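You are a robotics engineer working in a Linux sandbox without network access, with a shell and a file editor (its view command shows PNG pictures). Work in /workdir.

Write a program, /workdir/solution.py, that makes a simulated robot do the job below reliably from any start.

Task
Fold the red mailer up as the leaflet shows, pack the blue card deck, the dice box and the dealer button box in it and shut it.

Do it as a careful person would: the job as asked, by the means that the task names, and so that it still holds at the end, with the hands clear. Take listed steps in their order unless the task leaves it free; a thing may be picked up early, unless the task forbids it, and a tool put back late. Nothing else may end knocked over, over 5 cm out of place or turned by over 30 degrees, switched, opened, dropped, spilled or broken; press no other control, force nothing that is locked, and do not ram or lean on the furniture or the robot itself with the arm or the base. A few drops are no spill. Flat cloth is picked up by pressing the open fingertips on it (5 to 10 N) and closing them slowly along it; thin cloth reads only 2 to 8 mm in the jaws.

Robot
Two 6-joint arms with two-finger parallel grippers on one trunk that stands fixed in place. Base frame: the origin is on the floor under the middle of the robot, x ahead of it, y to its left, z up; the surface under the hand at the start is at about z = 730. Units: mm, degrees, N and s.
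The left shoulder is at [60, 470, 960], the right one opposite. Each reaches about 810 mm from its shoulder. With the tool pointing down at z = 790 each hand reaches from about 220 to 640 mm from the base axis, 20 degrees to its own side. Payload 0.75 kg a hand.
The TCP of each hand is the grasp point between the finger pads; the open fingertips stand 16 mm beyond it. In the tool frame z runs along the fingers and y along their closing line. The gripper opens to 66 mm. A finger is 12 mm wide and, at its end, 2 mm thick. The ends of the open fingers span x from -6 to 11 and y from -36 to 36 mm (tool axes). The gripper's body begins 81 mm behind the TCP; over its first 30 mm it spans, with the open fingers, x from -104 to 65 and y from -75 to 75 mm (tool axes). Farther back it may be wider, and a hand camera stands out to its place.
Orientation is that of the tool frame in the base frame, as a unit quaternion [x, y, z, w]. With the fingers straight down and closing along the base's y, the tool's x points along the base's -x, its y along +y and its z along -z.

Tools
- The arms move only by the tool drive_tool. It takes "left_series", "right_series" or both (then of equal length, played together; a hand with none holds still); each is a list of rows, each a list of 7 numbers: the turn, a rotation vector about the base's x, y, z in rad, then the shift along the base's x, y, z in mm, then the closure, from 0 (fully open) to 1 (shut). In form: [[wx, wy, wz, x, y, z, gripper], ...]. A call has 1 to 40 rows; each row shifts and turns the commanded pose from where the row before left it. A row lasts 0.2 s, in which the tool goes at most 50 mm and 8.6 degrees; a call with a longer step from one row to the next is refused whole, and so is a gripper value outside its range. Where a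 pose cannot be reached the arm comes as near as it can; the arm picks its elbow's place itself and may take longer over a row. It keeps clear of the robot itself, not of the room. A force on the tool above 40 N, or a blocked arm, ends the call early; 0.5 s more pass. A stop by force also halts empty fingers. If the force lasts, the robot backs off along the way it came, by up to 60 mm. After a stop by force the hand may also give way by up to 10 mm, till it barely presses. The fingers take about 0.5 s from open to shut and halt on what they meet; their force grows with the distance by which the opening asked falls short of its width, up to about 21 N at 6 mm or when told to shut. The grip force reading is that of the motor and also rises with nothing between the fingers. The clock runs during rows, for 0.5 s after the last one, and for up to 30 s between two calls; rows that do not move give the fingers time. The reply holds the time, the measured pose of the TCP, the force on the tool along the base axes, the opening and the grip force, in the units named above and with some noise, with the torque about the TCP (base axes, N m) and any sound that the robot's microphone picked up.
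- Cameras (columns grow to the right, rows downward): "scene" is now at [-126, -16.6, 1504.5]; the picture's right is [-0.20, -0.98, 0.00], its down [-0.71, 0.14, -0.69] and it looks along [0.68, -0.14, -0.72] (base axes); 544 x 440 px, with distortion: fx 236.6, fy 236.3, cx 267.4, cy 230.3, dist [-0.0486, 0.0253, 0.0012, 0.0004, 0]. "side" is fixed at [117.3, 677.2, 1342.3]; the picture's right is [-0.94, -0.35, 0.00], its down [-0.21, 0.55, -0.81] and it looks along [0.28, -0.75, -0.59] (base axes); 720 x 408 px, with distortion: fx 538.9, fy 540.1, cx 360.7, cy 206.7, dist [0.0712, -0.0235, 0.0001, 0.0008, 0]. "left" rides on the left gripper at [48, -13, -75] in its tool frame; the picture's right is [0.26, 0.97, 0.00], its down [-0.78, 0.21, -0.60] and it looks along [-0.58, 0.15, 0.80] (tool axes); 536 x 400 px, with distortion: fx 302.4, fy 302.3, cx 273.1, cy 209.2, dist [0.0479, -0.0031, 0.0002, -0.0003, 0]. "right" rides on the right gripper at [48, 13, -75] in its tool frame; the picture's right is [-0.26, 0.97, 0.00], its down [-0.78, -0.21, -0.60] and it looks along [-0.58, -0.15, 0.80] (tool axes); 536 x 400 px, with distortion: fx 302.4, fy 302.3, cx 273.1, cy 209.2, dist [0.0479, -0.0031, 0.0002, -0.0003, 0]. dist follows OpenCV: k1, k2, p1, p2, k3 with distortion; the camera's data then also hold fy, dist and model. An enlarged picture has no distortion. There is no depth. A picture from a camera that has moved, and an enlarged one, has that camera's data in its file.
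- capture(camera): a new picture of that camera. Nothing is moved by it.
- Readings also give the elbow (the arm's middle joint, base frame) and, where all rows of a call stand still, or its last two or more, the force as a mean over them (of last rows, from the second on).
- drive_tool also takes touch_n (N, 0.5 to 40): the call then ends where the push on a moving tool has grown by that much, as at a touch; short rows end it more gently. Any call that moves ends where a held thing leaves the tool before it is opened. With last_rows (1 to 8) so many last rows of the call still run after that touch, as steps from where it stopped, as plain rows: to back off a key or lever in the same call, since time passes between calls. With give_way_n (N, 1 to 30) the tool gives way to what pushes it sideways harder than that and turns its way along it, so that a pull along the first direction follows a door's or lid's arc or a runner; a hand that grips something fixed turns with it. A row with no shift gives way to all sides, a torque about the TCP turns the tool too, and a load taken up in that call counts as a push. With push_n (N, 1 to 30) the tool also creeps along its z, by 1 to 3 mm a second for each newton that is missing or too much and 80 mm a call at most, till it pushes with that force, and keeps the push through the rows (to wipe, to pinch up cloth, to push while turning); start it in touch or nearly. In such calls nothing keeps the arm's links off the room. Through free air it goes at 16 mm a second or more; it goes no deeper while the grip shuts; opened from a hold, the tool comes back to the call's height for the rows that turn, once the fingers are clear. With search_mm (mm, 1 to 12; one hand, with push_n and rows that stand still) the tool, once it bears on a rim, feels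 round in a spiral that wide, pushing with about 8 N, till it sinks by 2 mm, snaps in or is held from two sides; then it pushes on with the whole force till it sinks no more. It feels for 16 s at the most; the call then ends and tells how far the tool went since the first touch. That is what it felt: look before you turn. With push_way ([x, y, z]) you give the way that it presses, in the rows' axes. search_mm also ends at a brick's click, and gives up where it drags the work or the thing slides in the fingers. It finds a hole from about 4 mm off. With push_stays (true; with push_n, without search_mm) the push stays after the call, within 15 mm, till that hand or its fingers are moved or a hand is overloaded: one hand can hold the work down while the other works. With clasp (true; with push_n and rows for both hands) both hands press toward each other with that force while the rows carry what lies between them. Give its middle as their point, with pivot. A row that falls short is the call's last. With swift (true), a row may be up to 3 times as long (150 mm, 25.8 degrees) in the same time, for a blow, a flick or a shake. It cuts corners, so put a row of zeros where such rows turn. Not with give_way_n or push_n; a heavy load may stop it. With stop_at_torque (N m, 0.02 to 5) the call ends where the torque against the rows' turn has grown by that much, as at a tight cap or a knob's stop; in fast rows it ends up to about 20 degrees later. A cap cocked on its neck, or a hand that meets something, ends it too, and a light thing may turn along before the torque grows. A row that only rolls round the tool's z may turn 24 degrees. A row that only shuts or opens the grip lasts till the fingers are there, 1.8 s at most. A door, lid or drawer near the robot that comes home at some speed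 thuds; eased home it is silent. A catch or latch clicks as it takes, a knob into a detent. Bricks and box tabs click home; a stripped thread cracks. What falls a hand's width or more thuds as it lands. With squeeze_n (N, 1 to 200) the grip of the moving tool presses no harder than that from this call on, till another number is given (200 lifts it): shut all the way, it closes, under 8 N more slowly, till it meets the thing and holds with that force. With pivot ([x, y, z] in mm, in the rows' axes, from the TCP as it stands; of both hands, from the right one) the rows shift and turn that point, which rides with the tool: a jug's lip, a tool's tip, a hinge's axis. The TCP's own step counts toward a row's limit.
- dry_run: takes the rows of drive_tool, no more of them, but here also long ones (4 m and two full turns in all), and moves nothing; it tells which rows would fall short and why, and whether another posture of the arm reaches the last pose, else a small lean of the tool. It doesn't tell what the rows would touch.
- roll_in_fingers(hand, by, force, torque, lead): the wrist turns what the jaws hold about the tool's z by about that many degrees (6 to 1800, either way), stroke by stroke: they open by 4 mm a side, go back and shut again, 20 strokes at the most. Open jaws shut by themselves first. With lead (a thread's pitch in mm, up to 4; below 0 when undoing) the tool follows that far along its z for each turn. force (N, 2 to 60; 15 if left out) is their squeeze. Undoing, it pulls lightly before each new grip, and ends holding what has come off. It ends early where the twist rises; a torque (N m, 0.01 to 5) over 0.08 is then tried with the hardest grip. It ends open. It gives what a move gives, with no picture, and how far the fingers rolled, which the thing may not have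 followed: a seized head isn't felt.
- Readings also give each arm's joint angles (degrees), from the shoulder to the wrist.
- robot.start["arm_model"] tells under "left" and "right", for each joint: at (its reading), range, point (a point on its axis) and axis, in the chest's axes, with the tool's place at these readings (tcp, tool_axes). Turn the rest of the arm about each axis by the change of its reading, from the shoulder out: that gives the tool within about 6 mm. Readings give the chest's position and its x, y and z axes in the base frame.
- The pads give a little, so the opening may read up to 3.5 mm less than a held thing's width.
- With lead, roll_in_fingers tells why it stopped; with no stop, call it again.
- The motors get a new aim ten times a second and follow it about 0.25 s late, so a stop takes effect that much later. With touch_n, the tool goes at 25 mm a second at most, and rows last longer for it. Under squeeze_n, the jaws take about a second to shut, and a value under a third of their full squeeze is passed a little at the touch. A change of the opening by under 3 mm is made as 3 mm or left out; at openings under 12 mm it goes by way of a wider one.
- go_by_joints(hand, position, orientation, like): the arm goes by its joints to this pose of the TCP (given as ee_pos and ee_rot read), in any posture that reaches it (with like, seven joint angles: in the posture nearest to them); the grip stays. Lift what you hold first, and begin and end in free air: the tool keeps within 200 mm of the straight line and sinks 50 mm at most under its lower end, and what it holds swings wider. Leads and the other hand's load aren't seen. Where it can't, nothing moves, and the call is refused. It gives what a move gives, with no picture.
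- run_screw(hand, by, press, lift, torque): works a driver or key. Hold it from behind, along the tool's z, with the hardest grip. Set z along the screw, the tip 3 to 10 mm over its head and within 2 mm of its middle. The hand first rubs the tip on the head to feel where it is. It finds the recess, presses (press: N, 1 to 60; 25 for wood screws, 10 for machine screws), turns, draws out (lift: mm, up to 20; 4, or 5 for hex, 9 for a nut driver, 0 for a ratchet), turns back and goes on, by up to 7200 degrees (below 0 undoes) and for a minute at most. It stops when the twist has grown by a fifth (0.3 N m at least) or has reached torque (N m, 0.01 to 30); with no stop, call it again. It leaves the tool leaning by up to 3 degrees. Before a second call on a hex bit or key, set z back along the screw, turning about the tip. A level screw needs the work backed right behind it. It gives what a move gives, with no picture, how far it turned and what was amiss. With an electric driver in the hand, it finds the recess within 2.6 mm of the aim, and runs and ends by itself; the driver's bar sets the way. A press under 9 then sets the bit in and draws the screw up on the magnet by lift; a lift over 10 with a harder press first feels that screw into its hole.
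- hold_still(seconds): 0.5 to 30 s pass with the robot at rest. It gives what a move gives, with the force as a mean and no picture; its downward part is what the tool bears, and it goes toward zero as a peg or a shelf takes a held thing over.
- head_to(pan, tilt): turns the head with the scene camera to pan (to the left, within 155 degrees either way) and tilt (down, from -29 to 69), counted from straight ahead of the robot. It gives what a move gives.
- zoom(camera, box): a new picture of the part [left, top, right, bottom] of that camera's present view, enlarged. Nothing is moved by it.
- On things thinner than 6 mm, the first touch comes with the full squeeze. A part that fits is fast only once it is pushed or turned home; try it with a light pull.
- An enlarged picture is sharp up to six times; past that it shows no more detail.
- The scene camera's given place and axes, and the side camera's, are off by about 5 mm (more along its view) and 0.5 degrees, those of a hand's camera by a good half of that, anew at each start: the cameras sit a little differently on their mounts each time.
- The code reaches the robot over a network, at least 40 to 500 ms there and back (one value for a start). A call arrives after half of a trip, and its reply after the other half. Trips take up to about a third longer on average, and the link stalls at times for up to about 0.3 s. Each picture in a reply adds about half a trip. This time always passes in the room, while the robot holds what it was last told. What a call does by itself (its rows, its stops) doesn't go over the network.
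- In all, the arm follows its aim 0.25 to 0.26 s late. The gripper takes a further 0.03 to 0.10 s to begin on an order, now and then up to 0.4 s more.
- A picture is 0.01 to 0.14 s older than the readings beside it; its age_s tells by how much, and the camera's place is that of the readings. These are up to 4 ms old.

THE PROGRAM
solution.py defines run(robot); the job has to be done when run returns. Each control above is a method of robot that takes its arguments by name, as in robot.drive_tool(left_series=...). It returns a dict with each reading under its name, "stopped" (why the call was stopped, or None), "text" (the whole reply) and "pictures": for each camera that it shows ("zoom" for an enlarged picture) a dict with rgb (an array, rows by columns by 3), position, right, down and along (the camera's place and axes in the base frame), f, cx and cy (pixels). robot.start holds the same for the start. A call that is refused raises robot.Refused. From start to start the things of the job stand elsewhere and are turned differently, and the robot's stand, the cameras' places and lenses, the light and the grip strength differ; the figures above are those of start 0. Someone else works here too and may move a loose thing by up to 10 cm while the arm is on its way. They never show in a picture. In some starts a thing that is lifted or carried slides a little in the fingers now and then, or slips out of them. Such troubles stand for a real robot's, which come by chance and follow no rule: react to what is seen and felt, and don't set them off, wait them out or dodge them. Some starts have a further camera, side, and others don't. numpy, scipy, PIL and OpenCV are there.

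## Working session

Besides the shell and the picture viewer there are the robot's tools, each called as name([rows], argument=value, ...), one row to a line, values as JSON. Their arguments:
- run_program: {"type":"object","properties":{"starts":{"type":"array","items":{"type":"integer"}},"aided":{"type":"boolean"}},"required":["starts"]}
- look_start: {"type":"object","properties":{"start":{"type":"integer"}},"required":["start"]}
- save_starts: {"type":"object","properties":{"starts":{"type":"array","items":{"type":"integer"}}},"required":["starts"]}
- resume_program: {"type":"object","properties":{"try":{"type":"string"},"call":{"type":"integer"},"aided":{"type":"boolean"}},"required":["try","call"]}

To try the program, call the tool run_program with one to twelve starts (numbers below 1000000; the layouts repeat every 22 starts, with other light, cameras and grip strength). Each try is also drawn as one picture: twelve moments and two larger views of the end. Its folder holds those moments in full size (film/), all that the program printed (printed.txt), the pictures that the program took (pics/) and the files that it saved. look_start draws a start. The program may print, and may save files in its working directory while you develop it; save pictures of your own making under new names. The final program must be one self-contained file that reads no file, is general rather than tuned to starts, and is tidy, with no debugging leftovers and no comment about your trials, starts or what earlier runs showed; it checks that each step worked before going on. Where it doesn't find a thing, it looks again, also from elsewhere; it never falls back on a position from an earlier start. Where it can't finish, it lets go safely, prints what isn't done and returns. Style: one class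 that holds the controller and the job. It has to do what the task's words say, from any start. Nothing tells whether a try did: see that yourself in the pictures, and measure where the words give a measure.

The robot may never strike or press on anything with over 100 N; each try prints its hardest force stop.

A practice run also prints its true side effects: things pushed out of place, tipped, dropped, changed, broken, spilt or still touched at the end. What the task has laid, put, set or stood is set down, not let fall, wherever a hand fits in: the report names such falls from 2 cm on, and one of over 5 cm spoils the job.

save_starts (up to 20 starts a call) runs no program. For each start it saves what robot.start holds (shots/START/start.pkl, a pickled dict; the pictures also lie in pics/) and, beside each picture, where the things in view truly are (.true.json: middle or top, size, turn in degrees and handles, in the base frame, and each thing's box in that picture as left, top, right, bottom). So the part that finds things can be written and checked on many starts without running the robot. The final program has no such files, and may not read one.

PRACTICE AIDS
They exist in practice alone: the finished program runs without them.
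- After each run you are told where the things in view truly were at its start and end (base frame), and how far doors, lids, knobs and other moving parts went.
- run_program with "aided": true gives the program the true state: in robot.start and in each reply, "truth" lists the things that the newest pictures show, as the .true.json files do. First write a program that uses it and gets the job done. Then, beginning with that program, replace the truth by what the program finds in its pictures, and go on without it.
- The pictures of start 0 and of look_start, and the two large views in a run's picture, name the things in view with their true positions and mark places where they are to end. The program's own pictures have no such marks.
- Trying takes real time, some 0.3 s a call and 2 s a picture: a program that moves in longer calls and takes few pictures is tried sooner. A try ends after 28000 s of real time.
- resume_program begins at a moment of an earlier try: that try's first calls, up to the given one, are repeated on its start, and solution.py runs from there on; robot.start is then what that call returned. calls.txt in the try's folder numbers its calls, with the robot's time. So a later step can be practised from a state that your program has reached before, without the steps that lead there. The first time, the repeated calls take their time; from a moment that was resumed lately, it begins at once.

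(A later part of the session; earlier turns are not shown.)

View /tmp/a.png

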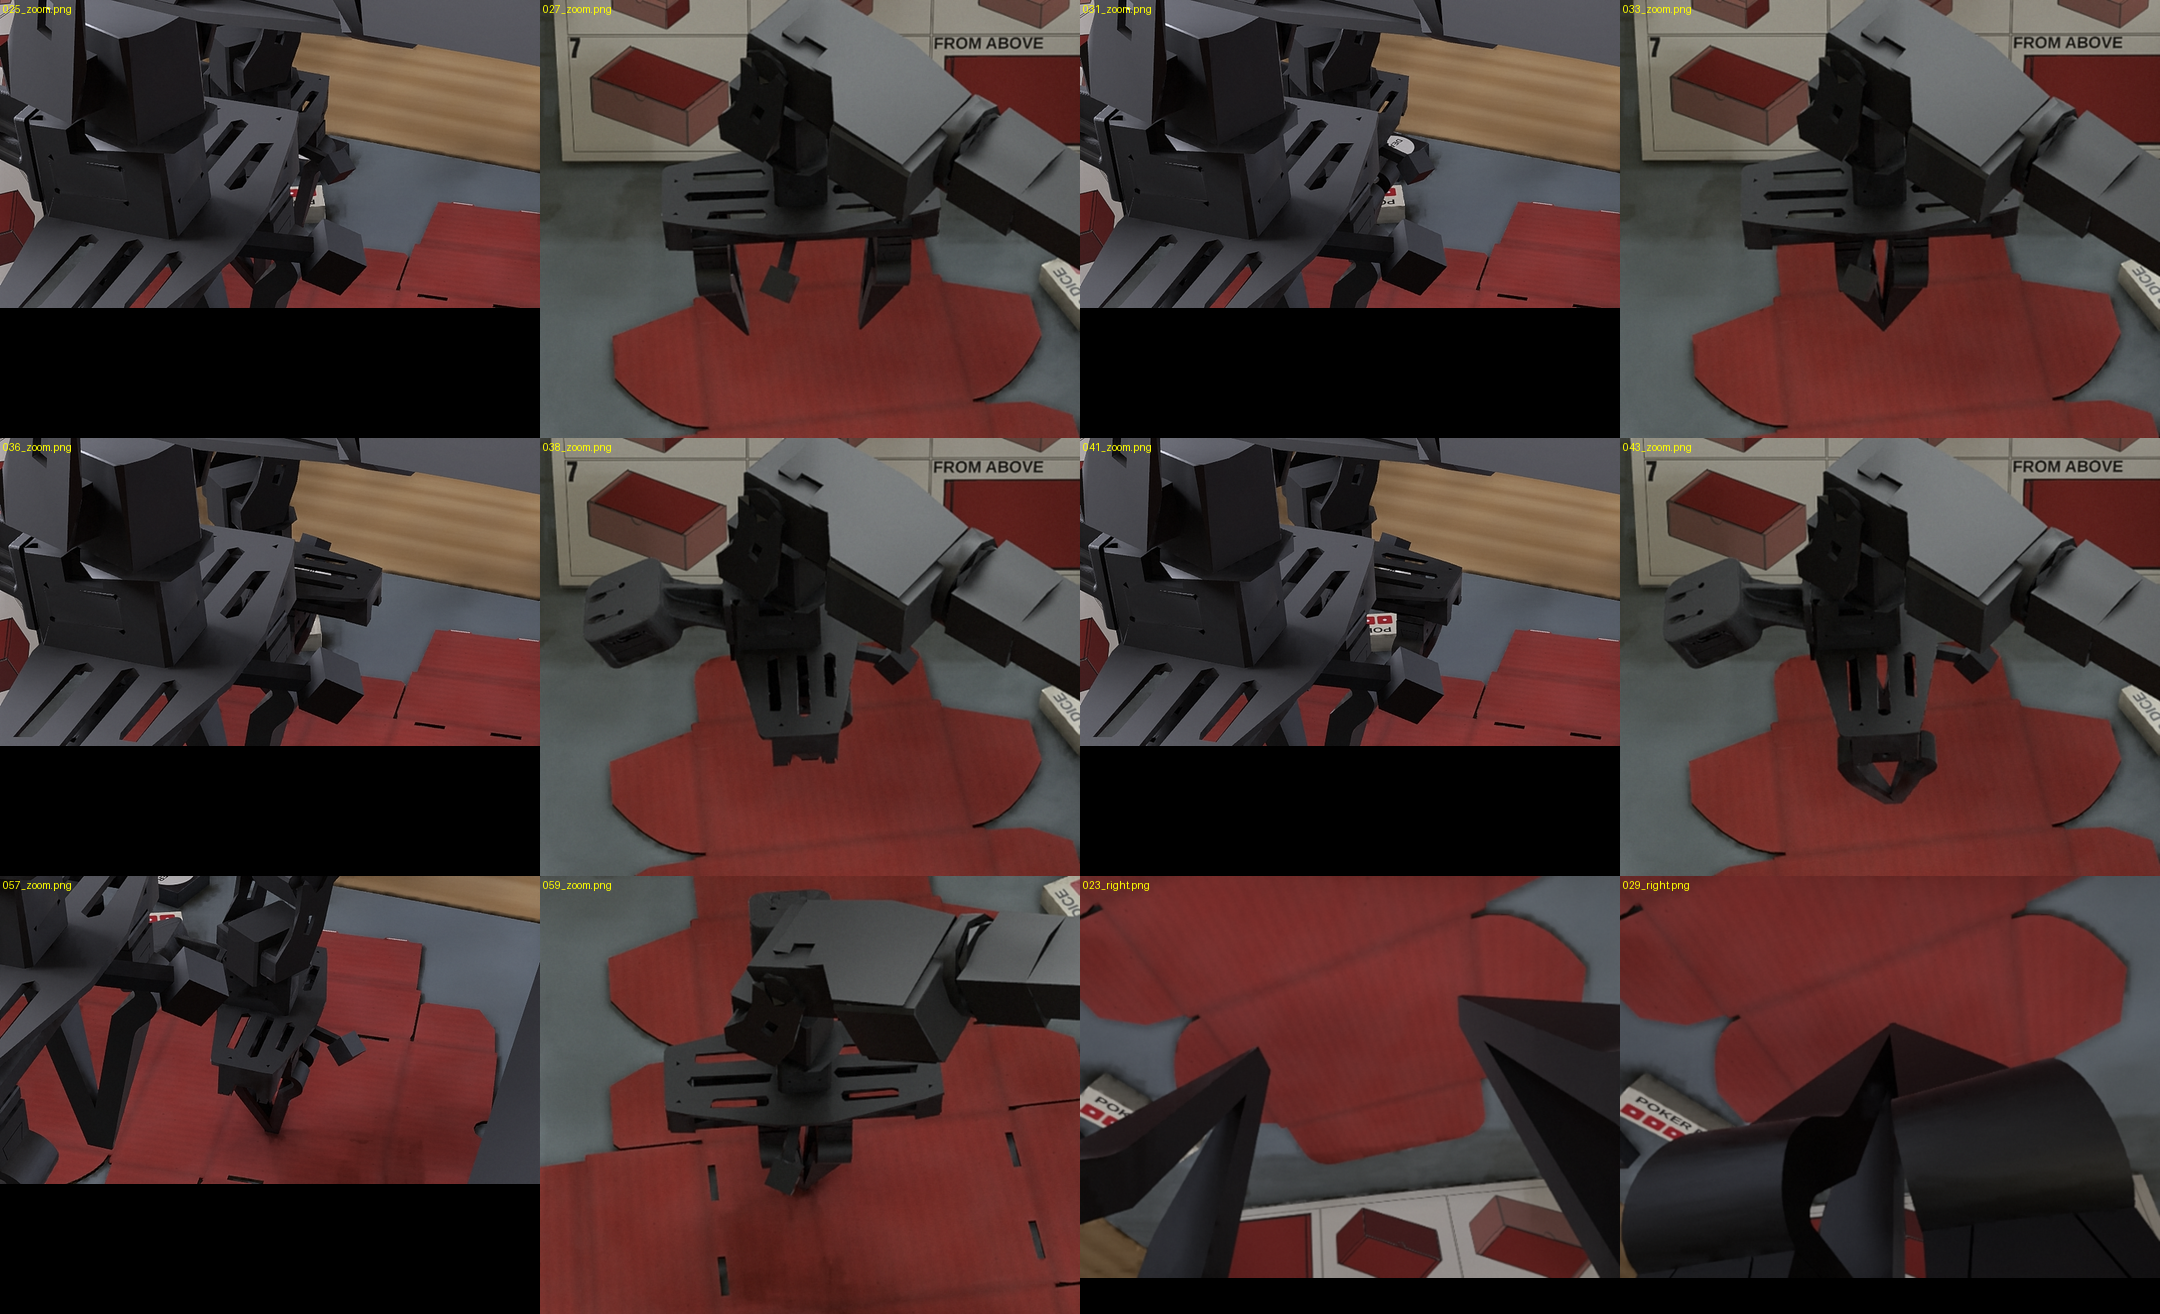

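```bash
cd /workdir
cat > lib0.py <<'E'
import pickle
import numpy as np
import cv2
from scipy.spatial.transform import Rotation as Rot
np.set_printoptions(precision=1,suppress=True,linewidth=200)
def unit(v):
    v=np.asarray(v,float); return v/np.linalg.norm(v)
def frame(z,y):
    z=unit(z); y=np.asarray(y,float); y=unit(y-z*(y@z)); return np.column_stack([np.cross(y,z),y,z])
class B:
    def __init__(s,robot):
        s.r=robot; s.last=robot.start; s.log=[]
        s.cmd={h:s.pose(h) for h in('left','right')}; s.g={'left':0,'right':0}
    def pose(s,h):
        return np.array(s.last[h+'_ee_pos']),Rot.from_quat(s.last[h+'_ee_rot']).as_matrix()
    def rows(s,h,wps,v=30,w=7):
        p,R=s.cmd[h]; out=[]
        for q,Q,g in wps:
            q=np.asarray(q,float); rv=Rot.from_matrix(Q@R.T).as_rotvec()
            n=max(1,int(np.ceil(max(np.linalg.norm(q-p)/v,np.degrees(np.linalg.norm(rv))/w))))
            out+=[[*(rv/n),*((q-p)/n),g]]*n; p,R=q,Q
        return out
    def go(s,h,wps,v=30,w=7,**k):
        rows=s.rows(h,wps,v,w)
        for i in range(0,len(rows),40):
            s.last=s.r.drive_tool(**{h+'_series':[list(map(float,r)) for r in rows[i:i+40]]},**k)
            if s.last['stopped']: print('STOP',h,s.last['stopped']); break
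        s.cmd[h]=(np.asarray(wps[-1][0],float),wps[-1][1])
        if s.last['stopped']: s.cmd[h]=s.pose(h)
        s.log.append(('go',h,rows,s.cmd[h],{k:v for k,v in s.last.items() if k not in('truth','pictures')}))
    def cap(s,c):
        r=s.r.capture(camera=c); s.log.append(('cap',c,r['pictures'][c],r.get('truth'),{k:v for k,v in s.last.items() if k not in('truth','pictures')})); return r
    def save(s): pickle.dump(s.log,open('log.pkl','wb'))
E
cat lib0.py > solution.py; cat >> solution.py <<'E'
def run(robot):
    b=B(robot); rng=np.random.default_rng(1)
    D=frame([0,0,-1],[0,1,0])
    park={'left':np.array([250,400,1000.]),'right':np.array([250,-400,1000.])}
    for h in park: b.go(h,[(park[h],D,0)])
    robot.head_to(pan=0,tilt=55)
    b.cap('scene')
    for box in ([200,170,290,245],[260,170,350,245],[200,230,290,305],[260,230,350,305],[180,170,370,310]):
        r=robot.zoom(camera='scene',box=box); b.log.append(('cap','zoom',r['pictures']['zoom'],r['truth'],None))
    for h,sg in(('left',1),('right',-1)):
        for k in range(22):
            p=np.array([rng.uniform(260,430),sg*rng.uniform(20,220),rng.uniform(800,900)])
            if k<6: p[2]=930; p[0]=260+k*20;p[1]=sg*rng.uniform(20,100)
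            tilt=rng.uniform(0,45) if k>=6 else 0; az=-sg*rng.uniform(30,140)
            z=[np.sin(np.radians(tilt))*np.cos(np.radians(az)),np.sin(np.radians(tilt))*np.sin(np.radians(az)),-np.cos(np.radians(tilt))]
            yaw=np.radians(-sg*rng.uniform(-20,100))
            R=frame(z,[-np.sin(yaw),np.cos(yaw),0])
            b.go(h,[(p,R,0)],v=rng.choice([10,30]))
            if 'short' in b.last['text']: print(b.last['text'][-300:])
            b.cap(h)
        b.go(h,[(park[h],D,0)])
    b.save()
E
```

```text
(no output)
```

run_program(starts=[0,5], aided=true)

```text
start 0: the program ran to its end; ended at 169 s after 99 calls; force stops 0; side effects: none; picture: runs/004_start0/film.png
truly, at the start (base frame, mm): red mailer middle [312.0, -46.0, 731.0], turned -83.0 degrees; blue card deck middle [551.0, 270.0, 739.0], turned -101.0 degrees; red mailer inside top [316.0, -45.0, 733.0], turned -83.0 degrees; dice box middle [527.0, -207.0, 739.0], turned 27.0 degrees; dealer button box middle [532.0, -305.0, 738.0], turned 78.0 degrees; red mailer left back ear middle [388.0, 86.0, 731.0], turned to 0.0 degrees (shut 90.0, open 0.0); red mailer left outer wall middle [295.0, 86.0, 731.0], turned to -0.0 degrees (shut 90.0, open 0.0); red mailer left wall top middle [291.0, 123.0, 731.0], turned to 0.0 degrees (shut 90.0, open 0.0); red mailer left inner wall middle [286.0, 159.0, 731.0], turned to 0.0 degrees (shut 90.0, open 0.0); red mailer back wall middle [404.0, -34.0, 731.0], turned to -0.0 degrees (shut 90.0, open 0.0); red mailer left front ear middle [206.0, 63.0, 731.0], turned to -0.0 degrees (shut 90.0, open 0.0); red mailer left lid wing middle [481.0, 89.0, 731.0], turned to 0.0 degrees (shut 90.0, open 0.0); red mailer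 right inner wall middle [338.0, -251.0, 731.0], turned to 0.0 degrees (shut 90.0, open 0.0); red mailer right wall top middle [333.0, -214.0, 731.0], turned to 0.0 degrees (shut 90.0, open 0.0); red mailer right back ear middle [418.0, -154.0, 731.0], turned to 0.0 degrees (shut 90.0, open 0.0); red mailer right outer wall middle [329.0, -177.0, 731.0], turned to -0.0 degrees (shut 90.0, open 0.0)
truly, at the end (base frame, mm): red mailer middle [312.0, -46.0, 731.0], turned -83.0 degrees; blue card deck middle [551.0, 270.0, 739.0], turned -101.0 degrees; red mailer inside top [316.0, -45.0, 733.0], turned -83.0 degrees; dice box middle [527.0, -207.0, 739.0], turned 27.0 degrees; dealer button box middle [532.0, -305.0, 738.0], turned 78.0 degrees; red mailer right inner wall middle [338.0, -251.0, 731.0], turned to 0.0 degrees (shut 90.0, open 0.0); red mailer right wall top middle [333.0, -214.0, 731.0], turned to 0.0 degrees (shut 90.0, open 0.0); red mailer right front ear middle [236.0, -177.0, 731.0], turned to -0.0 degrees (shut 90.0, open 0.0); red mailer right outer wall middle [329.0, -177.0, 731.0], turned to -0.0 degrees (shut 90.0, open 0.0); red mailer left inner wall middle [286.0, 159.0, 731.0], turned to 0.0 degrees (shut 90.0, open 0.0); red mailer left wall top middle [291.0, 123.0, 731.0], turned to 0.0 degrees (shut 90.0, open 0.0); red mailer right back ear middle [418.0, -154.0, 731.0], turned to 0.0 degrees (shut 90.0, open 0.0); blue charger middle [85.0, -672.0, 747.0], turned -108.0 degrees; red mailer left outer wall middle [295.0, 86.0, 731.0], turned to -0.0 degrees (shut 90.0, open 0.0); red mailer left front ear middle [206.0, 63.0, 731.0], turned to -0.0 degrees (shut 90.0, open 0.0); red mailer left back ear middle [388.0, 86.0,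 731.0], turned to 0.0 degrees (shut 90.0, open 0.0)
truly, parts that move: red mailer left back ear turns from 90 (shut) to 0 (open) degrees: 0 at the start, 0 to 0 on the way, 0 at the end; red mailer left outer wall turns from 90 (shut) to 0 (open) degrees: -0 at the start, -0 to -0 on the way, -0 at the end; red mailer left wall top turns from 90 (shut) to 0 (open) degrees: 0 at the start, 0 to 0 on the way, 0 at the end; red mailer left inner wall turns from 90 (shut) to 0 (open) degrees: 0 at the start, 0 to 0 on the way, 0 at the end; red mailer back wall turns from 90 (shut) to 0 (open) degrees: -0 at the start, -0 to -0 on the way, -0 at the end; red mailer left front ear turns from 90 (shut) to 0 (open) degrees: -0 at the start, -0 to -0 on the way, -0 at the end; red mailer left lid wing turns from 90 (shut) to 0 (open) degrees: 0 at the start, 0 to 0 on the way, 0 at the end; red mailer right inner wall turns from 90 (shut) to 0 (open) degrees: 0 at the start, 0 to 0 on the way, 0 at the end

start 5: the program ran to its end; ended at 145 s after 99 calls; force stops 0; side effects: none; picture: runs/004_start5/film.png
truly, at the start (base frame, mm): red mailer middle [291.0, -51.0, 731.0], turned -91.0 degrees; blue card deck middle [526.0, 190.0, 739.0], turned 115.0 degrees; red mailer inside top [295.0, -51.0, 733.0], turned -91.0 degrees; dice box middle [440.0, -354.0, 739.0], turned 151.0 degrees; dealer button box middle [477.0, -251.0, 738.0], turned 68.0 degrees; red mailer left back ear middle [385.0, 69.0, 731.0], turned to 0.0 degrees (shut 90.0, open 0.0); red mailer left outer wall middle [293.0, 82.0, 731.0], turned to -0.0 degrees (shut 90.0, open 0.0); red mailer left wall top middle [294.0, 119.0, 731.0], turned to 0.0 degrees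 (shut 90.0, open 0.0); red mailer left inner wall middle [294.0, 156.0, 731.0], turned to 0.0 degrees (shut 90.0, open 0.0); red mailer back wall middle [384.0, -52.0, 731.0], turned to -0.0 degrees (shut 90.0, open 0.0); red mailer left lid wing middle [477.0, 59.0, 731.0], turned to 0.0 degrees (shut 90.0, open 0.0); red mailer left front ear middle [201.0, 72.0, 731.0], turned to -0.0 degrees (shut 90.0, open 0.0); red mailer lid middle [476.0, -53.0, 731.0], turned to -0.0 degrees (shut 90.0, open 0.0); red mailer front wall middle [198.0, -50.0, 731.0], turned to 0.0 degrees (shut 90.0, open 0.0); red mailer right back ear middle [381.0, -173.0, 731.0], turned to 0.0 degrees (shut 90.0, open 0.0); red mailer tuck flap middle [563.0, -55.0, 731.0], turned to -0.0 degrees (shut 90.0, open 0.0)
truly, at the end (base frame, mm): red mailer middle [291.0, -51.0, 731.0], turned -91.0 degrees; blue card deck middle [526.0, 190.0, 739.0], turned 115.0 degrees; red mailer inside top [295.0, -51.0, 733.0], turned -91.0 degrees; dice box middle [440.0, -354.0, 739.0], turned 151.0 degrees; dealer button box middle [477.0, -251.0, 738.0], turned 68.0 degrees; red mailer right inner wall middle [288.0, -257.0, 731.0], turned to 0.0 degrees (shut 90.0, open 0.0); red mailer right wall top middle [289.0, -221.0, 731.0], turned to 0.0 degrees (shut 90.0, open 0.0); red mailer right outer wall middle [289.0, -183.0, 731.0], turned to -0.0 degrees (shut 90.0, open 0.0); red mailer right front ear middle [198.0, -171.0, 731.0], turned to -0.0 degrees (shut 90.0, open 0.0); red mailer left inner wall middle [294.0, 156.0, 731.0], turned to 0.0 degrees (shut 90.0, open 0.0); red mailer right back ear middle [381.0, -173.0, 731.0], turned to 0.0 degrees (shut 90.0, open 0.0); red mailer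 left wall top middle [294.0, 119.0, 731.0], turned to 0.0 degrees (shut 90.0, open 0.0); red mailer right lid wing middle [474.0, -166.0, 731.0], turned to 0.0 degrees (shut 90.0, open 0.0); red mailer left outer wall middle [293.0, 82.0, 731.0], turned to -0.0 degrees (shut 90.0, open 0.0); blue charger middle [35.0, -672.0, 747.0], turned -108.0 degrees; red mailer left front ear middle [201.0, 72.0, 731.0], turned to -0.0 degrees (shut 90.0, open 0.0)
truly, parts that move: red mailer left back ear turns from 90 (shut) to 0 (open) degrees: 0 at the start, 0 to 0 on the way, 0 at the end; red mailer left outer wall turns from 90 (shut) to 0 (open) degrees: -0 at the start, -0 to -0 on the way, -0 at the end; red mailer left wall top turns from 90 (shut) to 0 (open) degrees: 0 at the start, 0 to 0 on the way, 0 at the end; red mailer left inner wall turns from 90 (shut) to 0 (open) degrees: 0 at the start, 0 to 0 on the way, 0 at the end; red mailer back wall turns from 90 (shut) to 0 (open) degrees: -0 at the start, -0 to -0 on the way, -0 at the end; red mailer left lid wing turns from 90 (shut) to 0 (open) degrees: 0 at the start, 0 to 0 on the way, 0 at the end; red mailer left front ear turns from 90 (shut) to 0 (open) degrees: -0 at the start, -0 to -0 on the way, -0 at the end; red mailer lid turns from 90 (shut) to 0 (open) degrees: -0 at the start, -0 to -0 on the way, -0 at the end
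```

```bash
cd /workdir; ls runs/004_start0; head -c 1500 runs/004_start0/printed.txt; cat > /tmp/rect.py <<'E'
import pickle,numpy as np,cv2
log=pickle.load(open('runs/004_start0/log.pkl','rb'))
def proj(p,P):
    d=P-p['position']; x=d@p['right']/(d@p['along']); y=d@p['down']/(d@p['along'])
    if 'dist' in p:
        k1,k2,p1,p2,k3=p['dist']; r=x*x+y*y; f=1+k1*r+k2*r*r
        x,y=x*f+2*p1*x*y+p2*(r+2*x*x),y*f+p1*(r+2*y*y)+2*p2*x*y
    return p['cx']+p['f']*x,p['cy']+p.get('fy',p['f'])*y
a=np.radians(7.3); c=np.array([312.2,-45.6,733])
U,V=np.meshgrid(np.arange(320,-150,-.5),np.arange(260,-260,-.5),indexing='ij')
P=c+U[...,None]*[np.cos(a),np.sin(a),0]+V[...,None]*[-np.sin(a),np.cos(a),0]
caps=[l for l in log if l[0]=='cap']
out=[]
for l in [caps[5],caps[6],caps[8],caps[28]]:
    x,y=proj(l[2],P); im=cv2.remap(l[2]['rgb'],x.astype('f4'),y.astype('f4'),cv2.INTER_CUBIC)
    out.append(cv2.convertScaleAbs(im,alpha=1.5))
cv2.imwrite('/tmp/a.png',np.vstack([np.hstack(out[:2]),np.hstack(out[2:])])[...,::-1])
E
python3 /tmp/rect.py
```

```text
calls.txt
film
film.png
log.pkl
pics
printed.txt
solution.py
```

View /tmp/a.png

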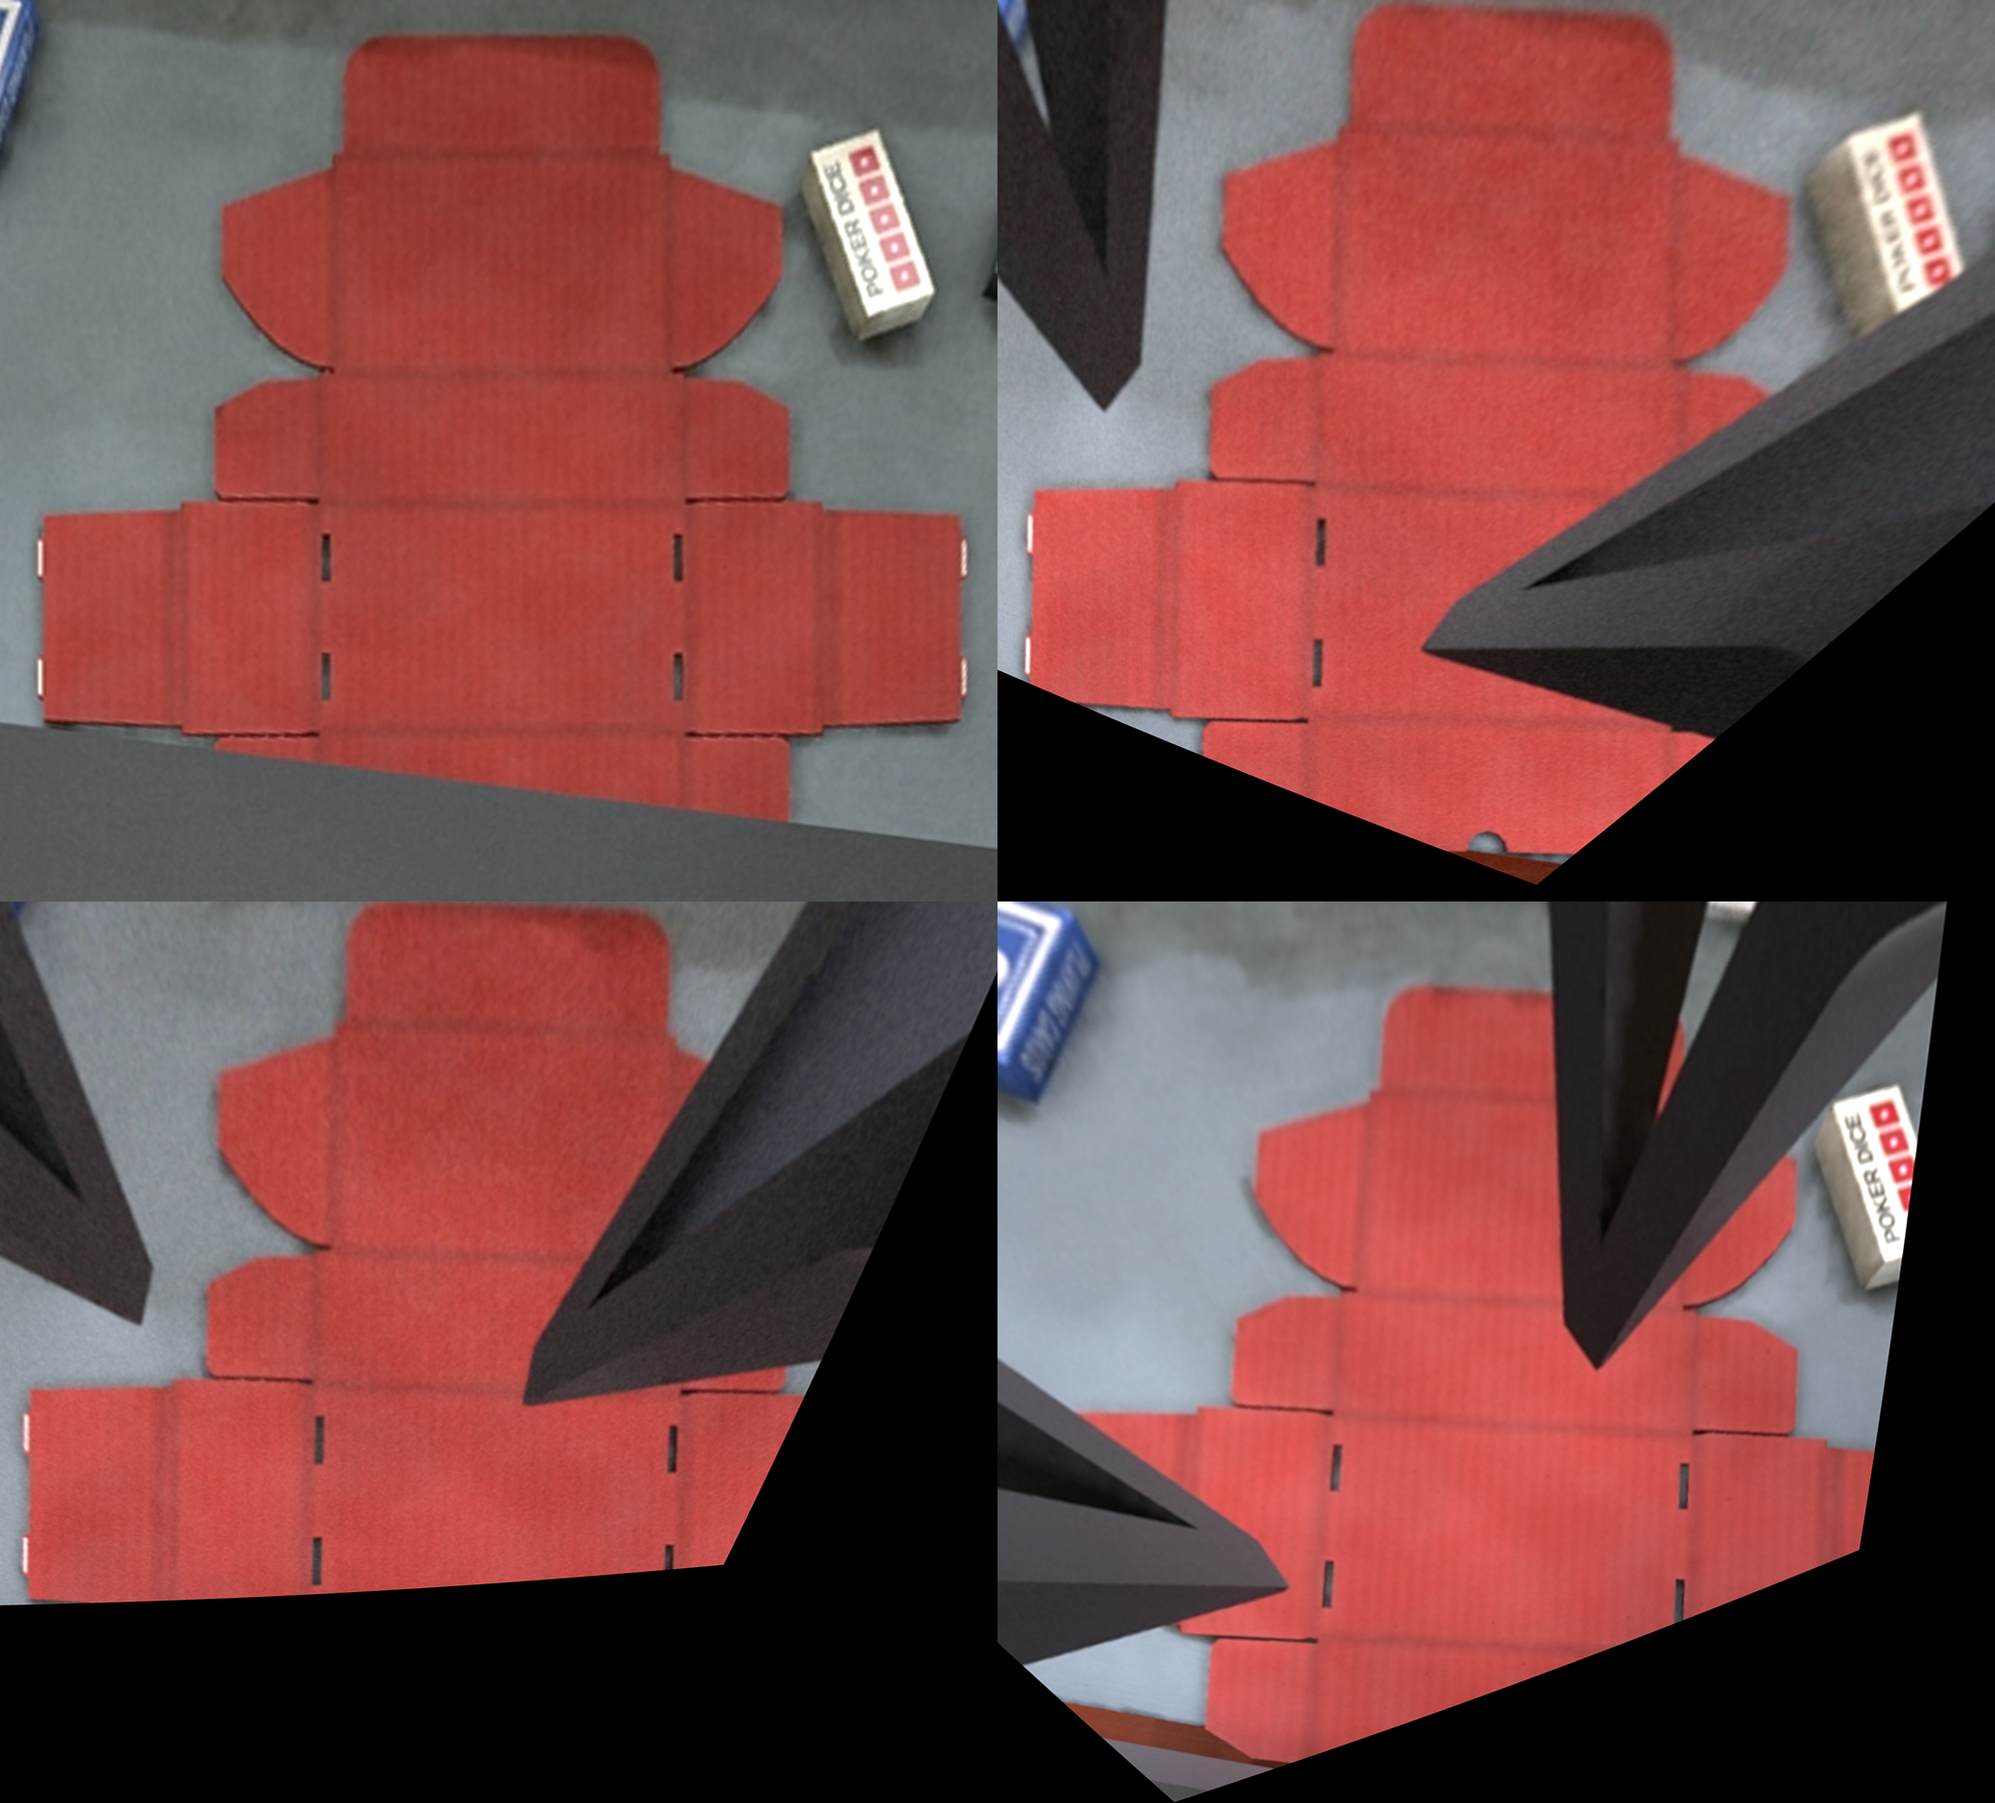

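```bash
cd /workdir; cat > kin.py <<'E'
import numpy as np
from scipy.spatial.transform import Rotation as Rot
L1=np.hypot(300,60); A1=np.arctan2(60,300); L2=300.; L3=200.
def base(h): return np.array([60,470. if h=='left' else -470.,960])
def rz(a): c,s=np.cos(a),np.sin(a); return np.array([[c,-s,0],[s,c,0],[0,0,1]])
def ry(a): c,s=np.cos(a),np.sin(a); return np.array([[c,0,s],[0,1,0],[-s,0,c]])
def rx(a): c,s=np.cos(a),np.sin(a); return np.array([[1,0,0],[0,c,-s],[0,s,c]])
E
cat > /tmp/fk.py <<'E'
import pickle,numpy as np,sys
sys.path.insert(0,'.')
from kin import *
from scipy.optimize import least_squares
np.set_printoptions(precision=2,suppress=True,linewidth=200)
st=pickle.load(open('shots/0/start.pkl','rb'))
for h in('left','right'):
    m=st['arm_model'][h]; P=np.array(m['point']); A=np.array(m['axis']); print(h,m['at'])
    print(np.linalg.norm(np.diff(np.vstack([P,m['tcp']]),axis=0),axis=1))
    d=P[3]-P[1]; print('upper from vertical',np.degrees(np.arctan2(np.hypot(*d[:2]),d[2])), 'az',np.degrees(np.arctan2(d[1],d[0])))
    d=P[5]-P[3]; print('fore from vertical',np.degrees(np.arctan2(np.hypot(*d[:2]),d[2])))
    print(np.linalg.norm(P[5]-m['tcp']))
log=pickle.load(open('runs/004_start0/log.pkl','rb'))
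for l in log:
    if l[0]=='go':
        h=l[1]; print(h,l[3][0],np.array(l[4][h+'_ee_pos'])-l[3][0],l[4][h+'_joint angles'],l[4][h+'_wrist_force'])
E
python3 /tmp/fk.py | head -22
```

```text
left [53.91, 26.6, 0.0, 69.21, 0.09, 85.49, 53.68]
[ 48.     0.   305.88 200.01 100.   104.73  95.02]
upper from vertical 37.82860946096912 az -53.911998559187595
fore from vertical 95.8157201814863
199.75172089371344
right [27.14, 12.51, 0.0, 86.35, 0.04, 82.33, 26.9]
[ 48.     0.   305.89 199.93 100.08 104.72  95.02]
upper from vertical 23.74417793142811 az 27.14755900292962
fore from vertical 98.85860967651466
199.74238408510098
left [ 250.  400. 1000.] [-0.1 -3.   9.4] [20.2, -29.6, 0.0, 127.5, 0.9, 81.4, 20.3] [4.5, -2.4, 2.9]
right [ 250. -400. 1000.] [3.7 1.7 6.5] [20.2, -28.6, 0.0, 127.4, 0.1, 80.9, 20.2] [4.8, 3.3, 3.1]
left [260.    95.89 930.  ] [1.2  4.71 3.8 ] [61.2, 15.6, 0.0, 93.8, 0.6, 70.7, 31.0] [-4.7, 8.3, -1.6]
left [280.    80.28 930.  ] [-4.6   2.42  0.7 ] [60.6, 19.7, 0.0, 88.1, 0.7, 72.1, 40.4] [-5.3, 9.1, -1.3]
left [300.    30.72 930.  ] [ 0.1   3.58 -0.5 ] [61.1, 30.4, 0.0, 70.9, 0.1, 78.6, 56.5] [-6.3, 11.5, -0.8]
left [320.    98.46 930.  ] [-2.9  -2.86 -5.1 ] [55.0, 22.9, 0.0, 84.2, 1.3, 74.1, -12.0] [5.5, -9.2, -0.6]
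left [340.    97.59 930.  ] [-5.4   0.41  2.4 ] [53.5, 23.1, 0.0, 82.4, 0.2, 74.3, 58.8] [-6.1, 8.0, -2.3]
left [360.    23.17 930.  ] [ 0.5   3.63 -0.6 ] [55.6, 39.7, 0.0, 54.9, 0.7, 85.8, 21.2] [-7.3, 9.3, -1.8]
left [270.6  148.27 885.26] [-3.6  -0.57  0.64] [55.9, 1.5, 0.0, 128.4, 6.3, 25.1, -28.1] [3.5, -6.8, -2.6]
left [346.85 170.61 814.79] [-7.05  2.09  3.71] [30.0, 23.8, 0.0, 117.1, 55.9, 45.5, -92.5] [-6.0, 2.3, 2.8]
left [292.57 180.47 819.13] [-6.07  5.53 -1.93] [48.4, 18.6, 0.0, 115.6, 7.5, 47.4, -40.1] [0.3, 0.6, -5.5]
left [340.22  74.81 800.71] [-7.62  5.79  2.79] [43.9, 32.5, 0.0, 100.2, 41.2, 44.1, -69.1] [-6.8, 4.3, 1.9]
```

```bash
cd /workdir; cat >> kin.py <<'E'
def fk(h,q):
    s=-1 if h=='left' else 1
    a=rz(s*q[0]); f=a@ry(q[1]+q[2]); R=f@rz(s*q[3])@ry(q[4])@rz(s*q[5])
    e=base(h)+a@ry(q[1]+A1)@[0,0,L1]; w=e+f[:,2]*L2
    return w+R[:,2]*199.75,R
def ik(h,p,R,near=None):
    s=-1 if h=='left' else 1
    w=p-R[:,2]*199.75-base(h); az=np.arctan2(w[1],w[0]); r=np.hypot(w[0],w[1]); d=np.linalg.norm(w)
    c=(d*d-L1*L1-L2*L2)/(2*L1*L2)
    if abs(c)>1: return None
    b=np.arccos(c); up=np.arctan2(r,w[2])-np.arctan2(L2*np.sin(b),L1+L2*np.cos(b))
    q1=up-A1; q2=b+A1; M=(rz(az)@ry(q1+q2)).T@R
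    q4=np.arccos(np.clip(M[2,2],-1,1)); q3=np.arctan2(M[1,2],M[0,2]); q5=np.arctan2(M[2,1],-M[2,0])
    c=[np.array([s*az,q1,q2,s*q3,q4,s*q5]),np.array([s*az,q1,q2,s*q3-np.pi*np.sign(s*q3),-q4,s*q5-np.pi*np.sign(s*q5)])]
    if near is None: return c[0]
    return min(c,key=lambda x:np.abs(x-near).sum())
def jq(r,h): return np.radians(np.delete(r[h+'_joint angles'],2))
E
cat > /tmp/fr.py <<'E'
import pickle,numpy as np,sys
sys.path.insert(0,'.')
from kin import *
np.set_printoptions(precision=2,suppress=True,linewidth=200)
for run in('004_start0','004_start5'):
  log=pickle.load(open(f'runs/{run}/log.pkl','rb'))
  for H in('left','right'):
    E=[];D=[];Q=[];F=[]
    for l in log:
        if l[0]=='go' and l[1]==H:
            h=l[1]; q=jq(l[4],h); p,R=l[3]; qc=ik(h,p,R,q); r=np.array(l[2][-1])
            qb=ik(h,p-r[3:6],Rot.from_rotvec(-r[:3]).as_matrix()@R,q)
            pf,Rf=fk(h,q); F.append(pf-l[4][h+'_ee_pos'])
            E.append(np.degrees(q-qc)); D.append(np.degrees(qc-qb)); Q.append(q)
    E=np.array(E);D=np.array(D);Q=np.array(Q)
    print(run,H,'fk err',np.mean(F,0),np.std(F,0))
    for j in range(6):
        m=np.abs(D[:,j])>.15
        A=np.c_[np.sign(D[m,j]),np.ones(m.sum())]
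        x=np.linalg.lstsq(A,E[m,j],rcond=None)[0]
        print('  j',j,x,np.std(E[m,j]-A@x).round(2),m.sum())
    if run=='004_start0' and H=='right': print(np.c_[E,D])
E
python3 /tmp/fr.py
```

```text
004_start0 left fk err [ 0.21 -0.34 -0.16] [0.19 0.22 0.3 ]
  j 0 [-0.21 -0.28] 0.3 22
  j 1 [-0.63 -0.43] 0.62 23
  j 2 [-0.88  0.25] 0.81 23
  j 3 [-0.35  0.93] 0.98 15
  j 4 [-0.4   0.79] 1.18 23
  j 5 [-0.12 -0.69] 1.08 24
004_start0 right fk err [ 0.29  0.22 -0.26] [0.29 0.23 0.33]
  j 0 [-0.39 -0.37] 0.38 21
  j 1 [-0.6  -0.11] 0.34 22
  j 2 [-0.55  0.58] 0.78 24
  j 3 [-0.36  0.32] 1.09 16
  j 4 [-0.08 -0.23] 0.66 21
  j 5 [-0.14 -0.15] 1.02 24
[[ -0.02   0.41  -1.54   0.1    0.82  -0.02  -1.58  -5.52   3.9    0.01   1.48  -1.55]
 [ -0.27  -0.66   1.71   0.1   -1.05   0.5    1.41   5.03  -6.92   0.     1.89  -1.91]
 [ -0.28   0.86   0.29   0.6   -0.25  -0.25  -1.01  -1.05   1.63   0.    -0.58  -6.  ]
 [ -0.41  -0.01   0.16   1.     0.85  -0.44  -0.43   0.41  -0.64   0.     0.23  -6.21]
 [ -0.14  -0.4    0.88  -0.6   -0.08  -0.2    0.02   0.61  -1.01   0.     0.41   6.65]
 [  0.08   0.71   0.32  -0.1   -0.33   0.16  -0.81  -0.25   0.41   0.    -0.16  -6.22]
 [ -0.02  -0.88   2.26  -0.1   -1.09   0.32   0.     4.    -6.93   0.     2.93  -3.68]
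 [  0.2   -0.33   0.67  -0.42  -0.15   0.28  -0.87  -0.03   1.83   1.3   -1.41  -1.14]
 [  0.4    0.26   0.94  -0.78  -0.2    0.86  -0.81  -0.04  -2.71  -0.03   1.45   5.54]
 [ -0.66  -0.9    1.35   0.6   -0.21  -0.12   1.59   0.72  -0.88  -1.94  -0.4   -3.85]
 [ -0.14   0.73   0.1    0.18   0.07  -0.15  -2.21  -0.31   0.88   4.7    0.15  -1.74]
 [ -0.88  -0.43   0.67  -0.17   1.41   0.75   0.36   1.66  -0.71   3.13  -0.06  -8.49]
 [ -0.25  -1.01   1.48  -0.31  -0.38   0.34   0.48   0.46  -1.46  -1.89   1.62   8.89]
 [ -0.04  -1.08   2.27  -0.03  -1.12   0.26   0.04   1.84  -4.54  -2.64   4.61  -0.44]
 [ -1.61   0.48   0.15   3.02   1.3   -3.41   0.73  -0.59   2.01   3.12  -2.08  -7.38]
 [  0.06  -0.79   1.1   -0.74  -0.76   0.37  -1.57   0.79  -1.21   1.14   1.57   4.44]
 [ -0.17   0.03   1.04  -0.38  -0.35   0.18   1.94   0.26  -0.28  -2.95  -0.78   1.5 ]
 [ -1.26   0.26  -0.34   1.5   -0.15  -2.02   0.34  -4.8    7.87 -10.16  -4.45   6.55]
 [ -0.26  -1.19   1.7   -0.45  -0.84   0.14  -0.43   6.56  -8.4    4.73   6.94  -3.42]
 [  0.17   0.15   0.19  -1.02   0.08   0.57  -1.38  -0.56   0.34   0.17   0.51   2.05]
 [ -0.32  -1.03   1.65   0.09  -0.79   0.12  -0.63   1.21  -2.17   0.54   0.55  -4.62]
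 [  0.27  -0.89   0.51  -0.65  -1.07   0.95  -0.26   1.09   1.3    8.51  -0.55  -3.77]
 [ -0.95   0.74   0.01   2.7   -0.32  -2.37   1.94  -0.32   0.5   -6.23  -0.12   0.97]
 [  0.58   0.11  -1.34  -0.3    0.62   0.78  -6.68  -2.37  -0.26   1.01   4.51  -1.78]]
004_start5 left fk err [ 0.28 -0.3  -0.11] [0.24 0.24 0.34]
  j 0 [-0.17 -0.39] 0.36 22
  j 1 [-0.63 -0.43] 0.54 23
  j 2 [-0.89  0.2 ] 0.76 23
  j 3 [-0.34  0.9 ] 1.13 15
  j 4 [-0.4   0.82] 1.15 23
  j 5 [-0.02 -0.75] 1.23 24
004_start5 right fk err [ 0.14  0.3  -0.21] [0.2  0.27 0.33]
  j 0 [-0.41 -0.18] 0.27 21
  j 1 [-0.53 -0.24] 0.3 22
  j 2 [-0.48  0.78] 0.68 24
  j 3 [-0.23 -0.33] 0.84 16
  j 4 [-0.18 -0.14] 0.48 21
  j 5 [-0.1   0.26] 0.74 24
```

```bash
cd /workdir; cat > /tmp/fr.py <<'E'
import pickle,numpy as np,sys
sys.path.insert(0,'.')
from kin import *
from scipy.optimize import least_squares
np.set_printoptions(precision=2,suppress=True,linewidth=200)
def grav(h,q):
    def U(q):
        s=-1 if h=='left' else 1
        p,R=fk(h,q); a=rz(s*q[0]); e=base(h)+a@ry(q[1]+A1)@[0,0,L1]; w=p-R[:,2]*200
        return (0.9*(base(h)[2]+e[2])/2+0.7*(e[2]+w[2])/2+0.7*(p+R@[-15,0,-110])[2])*9.81e-3
    return np.array([(U(q+1e-4*np.eye(6)[j])-U(q))/1e-4 for j in range(6)])
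for run,s in(('004_start0',0),('004_start5',5)):
  log=pickle.load(open(f'runs/{run}/log.pkl','rb'))
  st=pickle.load(open(f'shots/{s}/start.pkl','rb'))
  for H in('left','right'):
    L=[l for l in log if l[0]=='go' and l[1]==H]
    Q=[jq(l[4],H) for l in L]; G=[grav(H,q) for q in Q]
    def res(x,ret=False):
        out=[]; R0=Rot.from_rotvec(np.radians(x[3:6])).as_matrix()
        qm=jq(st,H); db=np.radians(x[6:12])
        for l,q,g in zip(L,Q,G):
            p,R=l[3]; seq=[(p,R)]
            for r in l[2][::-1]:
                p=p-r[3:6]; R=Rot.from_rotvec(-np.array(r[:3])).as_matrix()@R; seq.append((p,R))
            for p,R in seq[::-1][::-2][::-1]:
                qc=ik(H,p+x[:3],R@R0,q)
                if qc is None: continue
                qc=qc-np.radians(x[12:18])*g
                qm=np.clip(qm,qc-db,qc+db)
            out.append(np.degrees(q-qm)); qm=q
        return np.array(out) if ret else np.r_[np.ravel(out),x[12:]*.02]
    r=least_squares(res,np.r_[np.zeros(6),np.ones(6)*.3,np.zeros(6)],loss='soft_l1',f_scale=.2,max_nfev=15)
    print(run,H,'off',r.x[:6],'db',r.x[6:12],'sag',r.x[12:],'\n  res',res(r.x,True).std(0), st[H+'_ee_rot'])
E
python3 /tmp/fr.py
```

```text
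004_start0 left off [-1.32 -1.37 12.09  1.3  -1.    0.08] db [0.34 0.7  0.51 0.22 0.19 0.53] sag [-0.    0.22  0.13  0.72 -0.24 -5.42] 
  res [0.2  0.26 0.32 0.27 0.29 0.32] [0.002, 1.0, 0.009, -0.007]
004_start0 right off [ 2.35 -0.74  9.86 -0.67 -1.33  0.26] db [0.26 0.73 0.54 0.23 0.1  0.43] sag [ 0.    0.21  0.12  1.56  0.66 -2.63] 
  res [0.27 0.2  0.3  0.24 0.24 0.34] [-0.002, 1.0, -0.004, -0.009]
004_start5 left off [ 0.14 -0.06  0.54  1.04 -0.15 -0.24] db [ 0.19  0.55  0.63  0.17 -0.    0.19] sag [ 0.   -0.05  0.04 -0.06  0.19  0.02] 
  res [0.27 0.53 0.61 0.56 0.54 0.57] [0.002, 1.0, 0.01, -0.007]
004_start5 right off [ 1.75 -1.53  8.13 -0.19 -1.13  0.25] db [0.31 0.68 0.52 0.21 0.17 0.46] sag [-0.    0.17  0.17  1.96  0.02 -3.82] 
  res [0.23 0.18 0.23 0.22 0.26 0.27] [0.0, 1.0, -0.002, -0.01]
```

```bash
cd /workdir; cat >> kin.py <<'E'
def axes(h,q):
    s=-1 if h=='left' else 1
    a=rz(s*q[0]); f=a@ry(q[1]+q[2]); g=f@rz(s*q[3]); R=g@ry(q[4])@rz(s*q[5])
    b=base(h); e=b+a@ry(q[1]+A1)@[0,0,L1]; w=e+f[:,2]*L2
    return np.array([b,b,e,w,w,w]),np.array([[0,0,s],a[:,1],a[:,1],s*f[:,2],g[:,1],s*R[:,2]]),w+R[:,2]*199.75,R
def jac(h,q):
    P,A,p,R=axes(h,q); return np.vstack([np.cross(A,p-P).T/1000,A.T])
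E
cat > /tmp/fr2.py <<'E'
import pickle,numpy as np,sys
sys.path.insert(0,'.')
from kin import *
from scipy.optimize import least_squares
np.set_printoptions(precision=3,suppress=True,linewidth=200)
data=[]
for run,s in(('004_start0',0),('004_start5',5)):
  log=pickle.load(open(f'runs/{run}/log.pkl','rb'))
  st=pickle.load(open(f'shots/{s}/start.pkl','rb'))
  for H in('left','right'):
    R0=Rot.from_quat(st[H+'_ee_rot']).as_matrix().T@np.diag([-1.,1,-1])
    for l in log:
        if l[0]=='go' and l[1]==H:
            q=jq(l[4],H); t=jac(H,q).T@np.r_[l[4][H+'_wrist_force'],l[4][H+'_wrist_torque']]
            data.append((len(data)//24,H,q,t,l[3][0],l[3][1]@R0))
def gr(H,q,m):
    P,A,p,R=axes(H,q)
    pts=[((P[1]+P[2])/2,m[0],2),((P[2]+P[3])/2,m[1],3),(p+R@[m[3],0,-110],m[2],6)]
    g=np.zeros(6)
    for c,mm,n in pts: g[:n]+=np.cross(A[:n],c-P[:n])[:,2]*mm*9.81e-3
    return g
def res(x):
    out=[]
    for k,H,q,t,p,R in data:
        qc=q+np.radians(x[:6]*(gr(H,q,x[6:10])-t))
        pe,Re=fk(H,qc)
        out.append(np.r_[pe-p-x[10+3*k:13+3*k],np.degrees(Rot.from_matrix(Re@R.T).as_rotvec())*3])
    return np.ravel(out)
r=least_squares(res,np.r_[1,.2,.2,.7,1.5,5,.9,.7,.7,-15,np.zeros(12)],loss='soft_l1',max_nfev=30)
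print(r.x[:10],r.x[10:].reshape(4,3)); R=res(r.x).reshape(-1,6); print(R.std(0),np.median(np.abs(R),0)); print('kp',57.3/r.x[:6])
print(R[:24].round(1))
E
python3 /tmp/fr2.py
```

```text
[  0.225   0.212   0.01    0.484  -0.008   2.131  -1.718   0.6     1.113 -13.515] [[-2.177  0.925 10.139]
 [ 1.421 -1.922  7.971]
 [-1.121  1.295 11.175]
 [ 0.815 -2.46   7.552]]
[2.059 2.072 3.617 1.086 1.202 1.072] [1.473 1.631 3.053 0.911 0.761 0.712]
kp [  254.99    270.447  5463.143   118.423 -6866.329    26.886]
[[ 1.8 -3.8  1.8 -0.7 -0.6 -0.9]
 [ 3.7  2.5  3.1 -0.1  0.1  0.6]
 [-1.1  0.7  1.1 -1.   0.6 -1.1]
 [ 3.3  1.5  2.2 -0.9  0.  -0.5]
 [ 0.3 -4.5 -5.9  1.5  1.  -0.5]
 [-2.2 -1.2  4.5 -1.5 -0.1 -2.4]
 [ 4.   2.6  4.2 -0.3 -0.5  1. ]
 [-0.4 -2.3 -3.2  2.   1.4 -0.9]
 [-1.  -0.2  0.2  1.  -0.6  0.5]
 [-1.9  1.4 -3.3  0.6  3.6 -0.2]
 [-0.7  3.2  2.4  1.   0.3 -0.6]
 [-1.4  0.4 -5.1  0.4  1.  -0.5]
 [ 0.9 -0.1 -7.   1.   3.6  0.3]
 [-0.4 -4.1 -2.9  0.8  0.9 -2.2]
 [ 1.5 -0.6 -1.7  0.4  1.6  0. ]
 [ 3.   2.5  1.2 -1.5 -0.2  0.2]
 [-3.4  1.5 -4.1  0.5  2.9 -1. ]
 [-1.4  2.2  4.5 -1.5 -0.6 -0.9]
 [ 1.5  0.2 -2.3  1.4  0.3 -0. ]
 [-1.   1.   4.3 -1.9 -0.4 -0.2]
 [-1.5  2.5  4.1 -2.4 -0.3 -1.4]
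 [-1.5 -0.7 -3.   0.8  2.2 -0.7]
 [-1.3 -0.5  5.  -2.3 -1.  -1. ]
 [ 1.7 -4.2  2.2 -0.6 -1.8 -2.2]]
```

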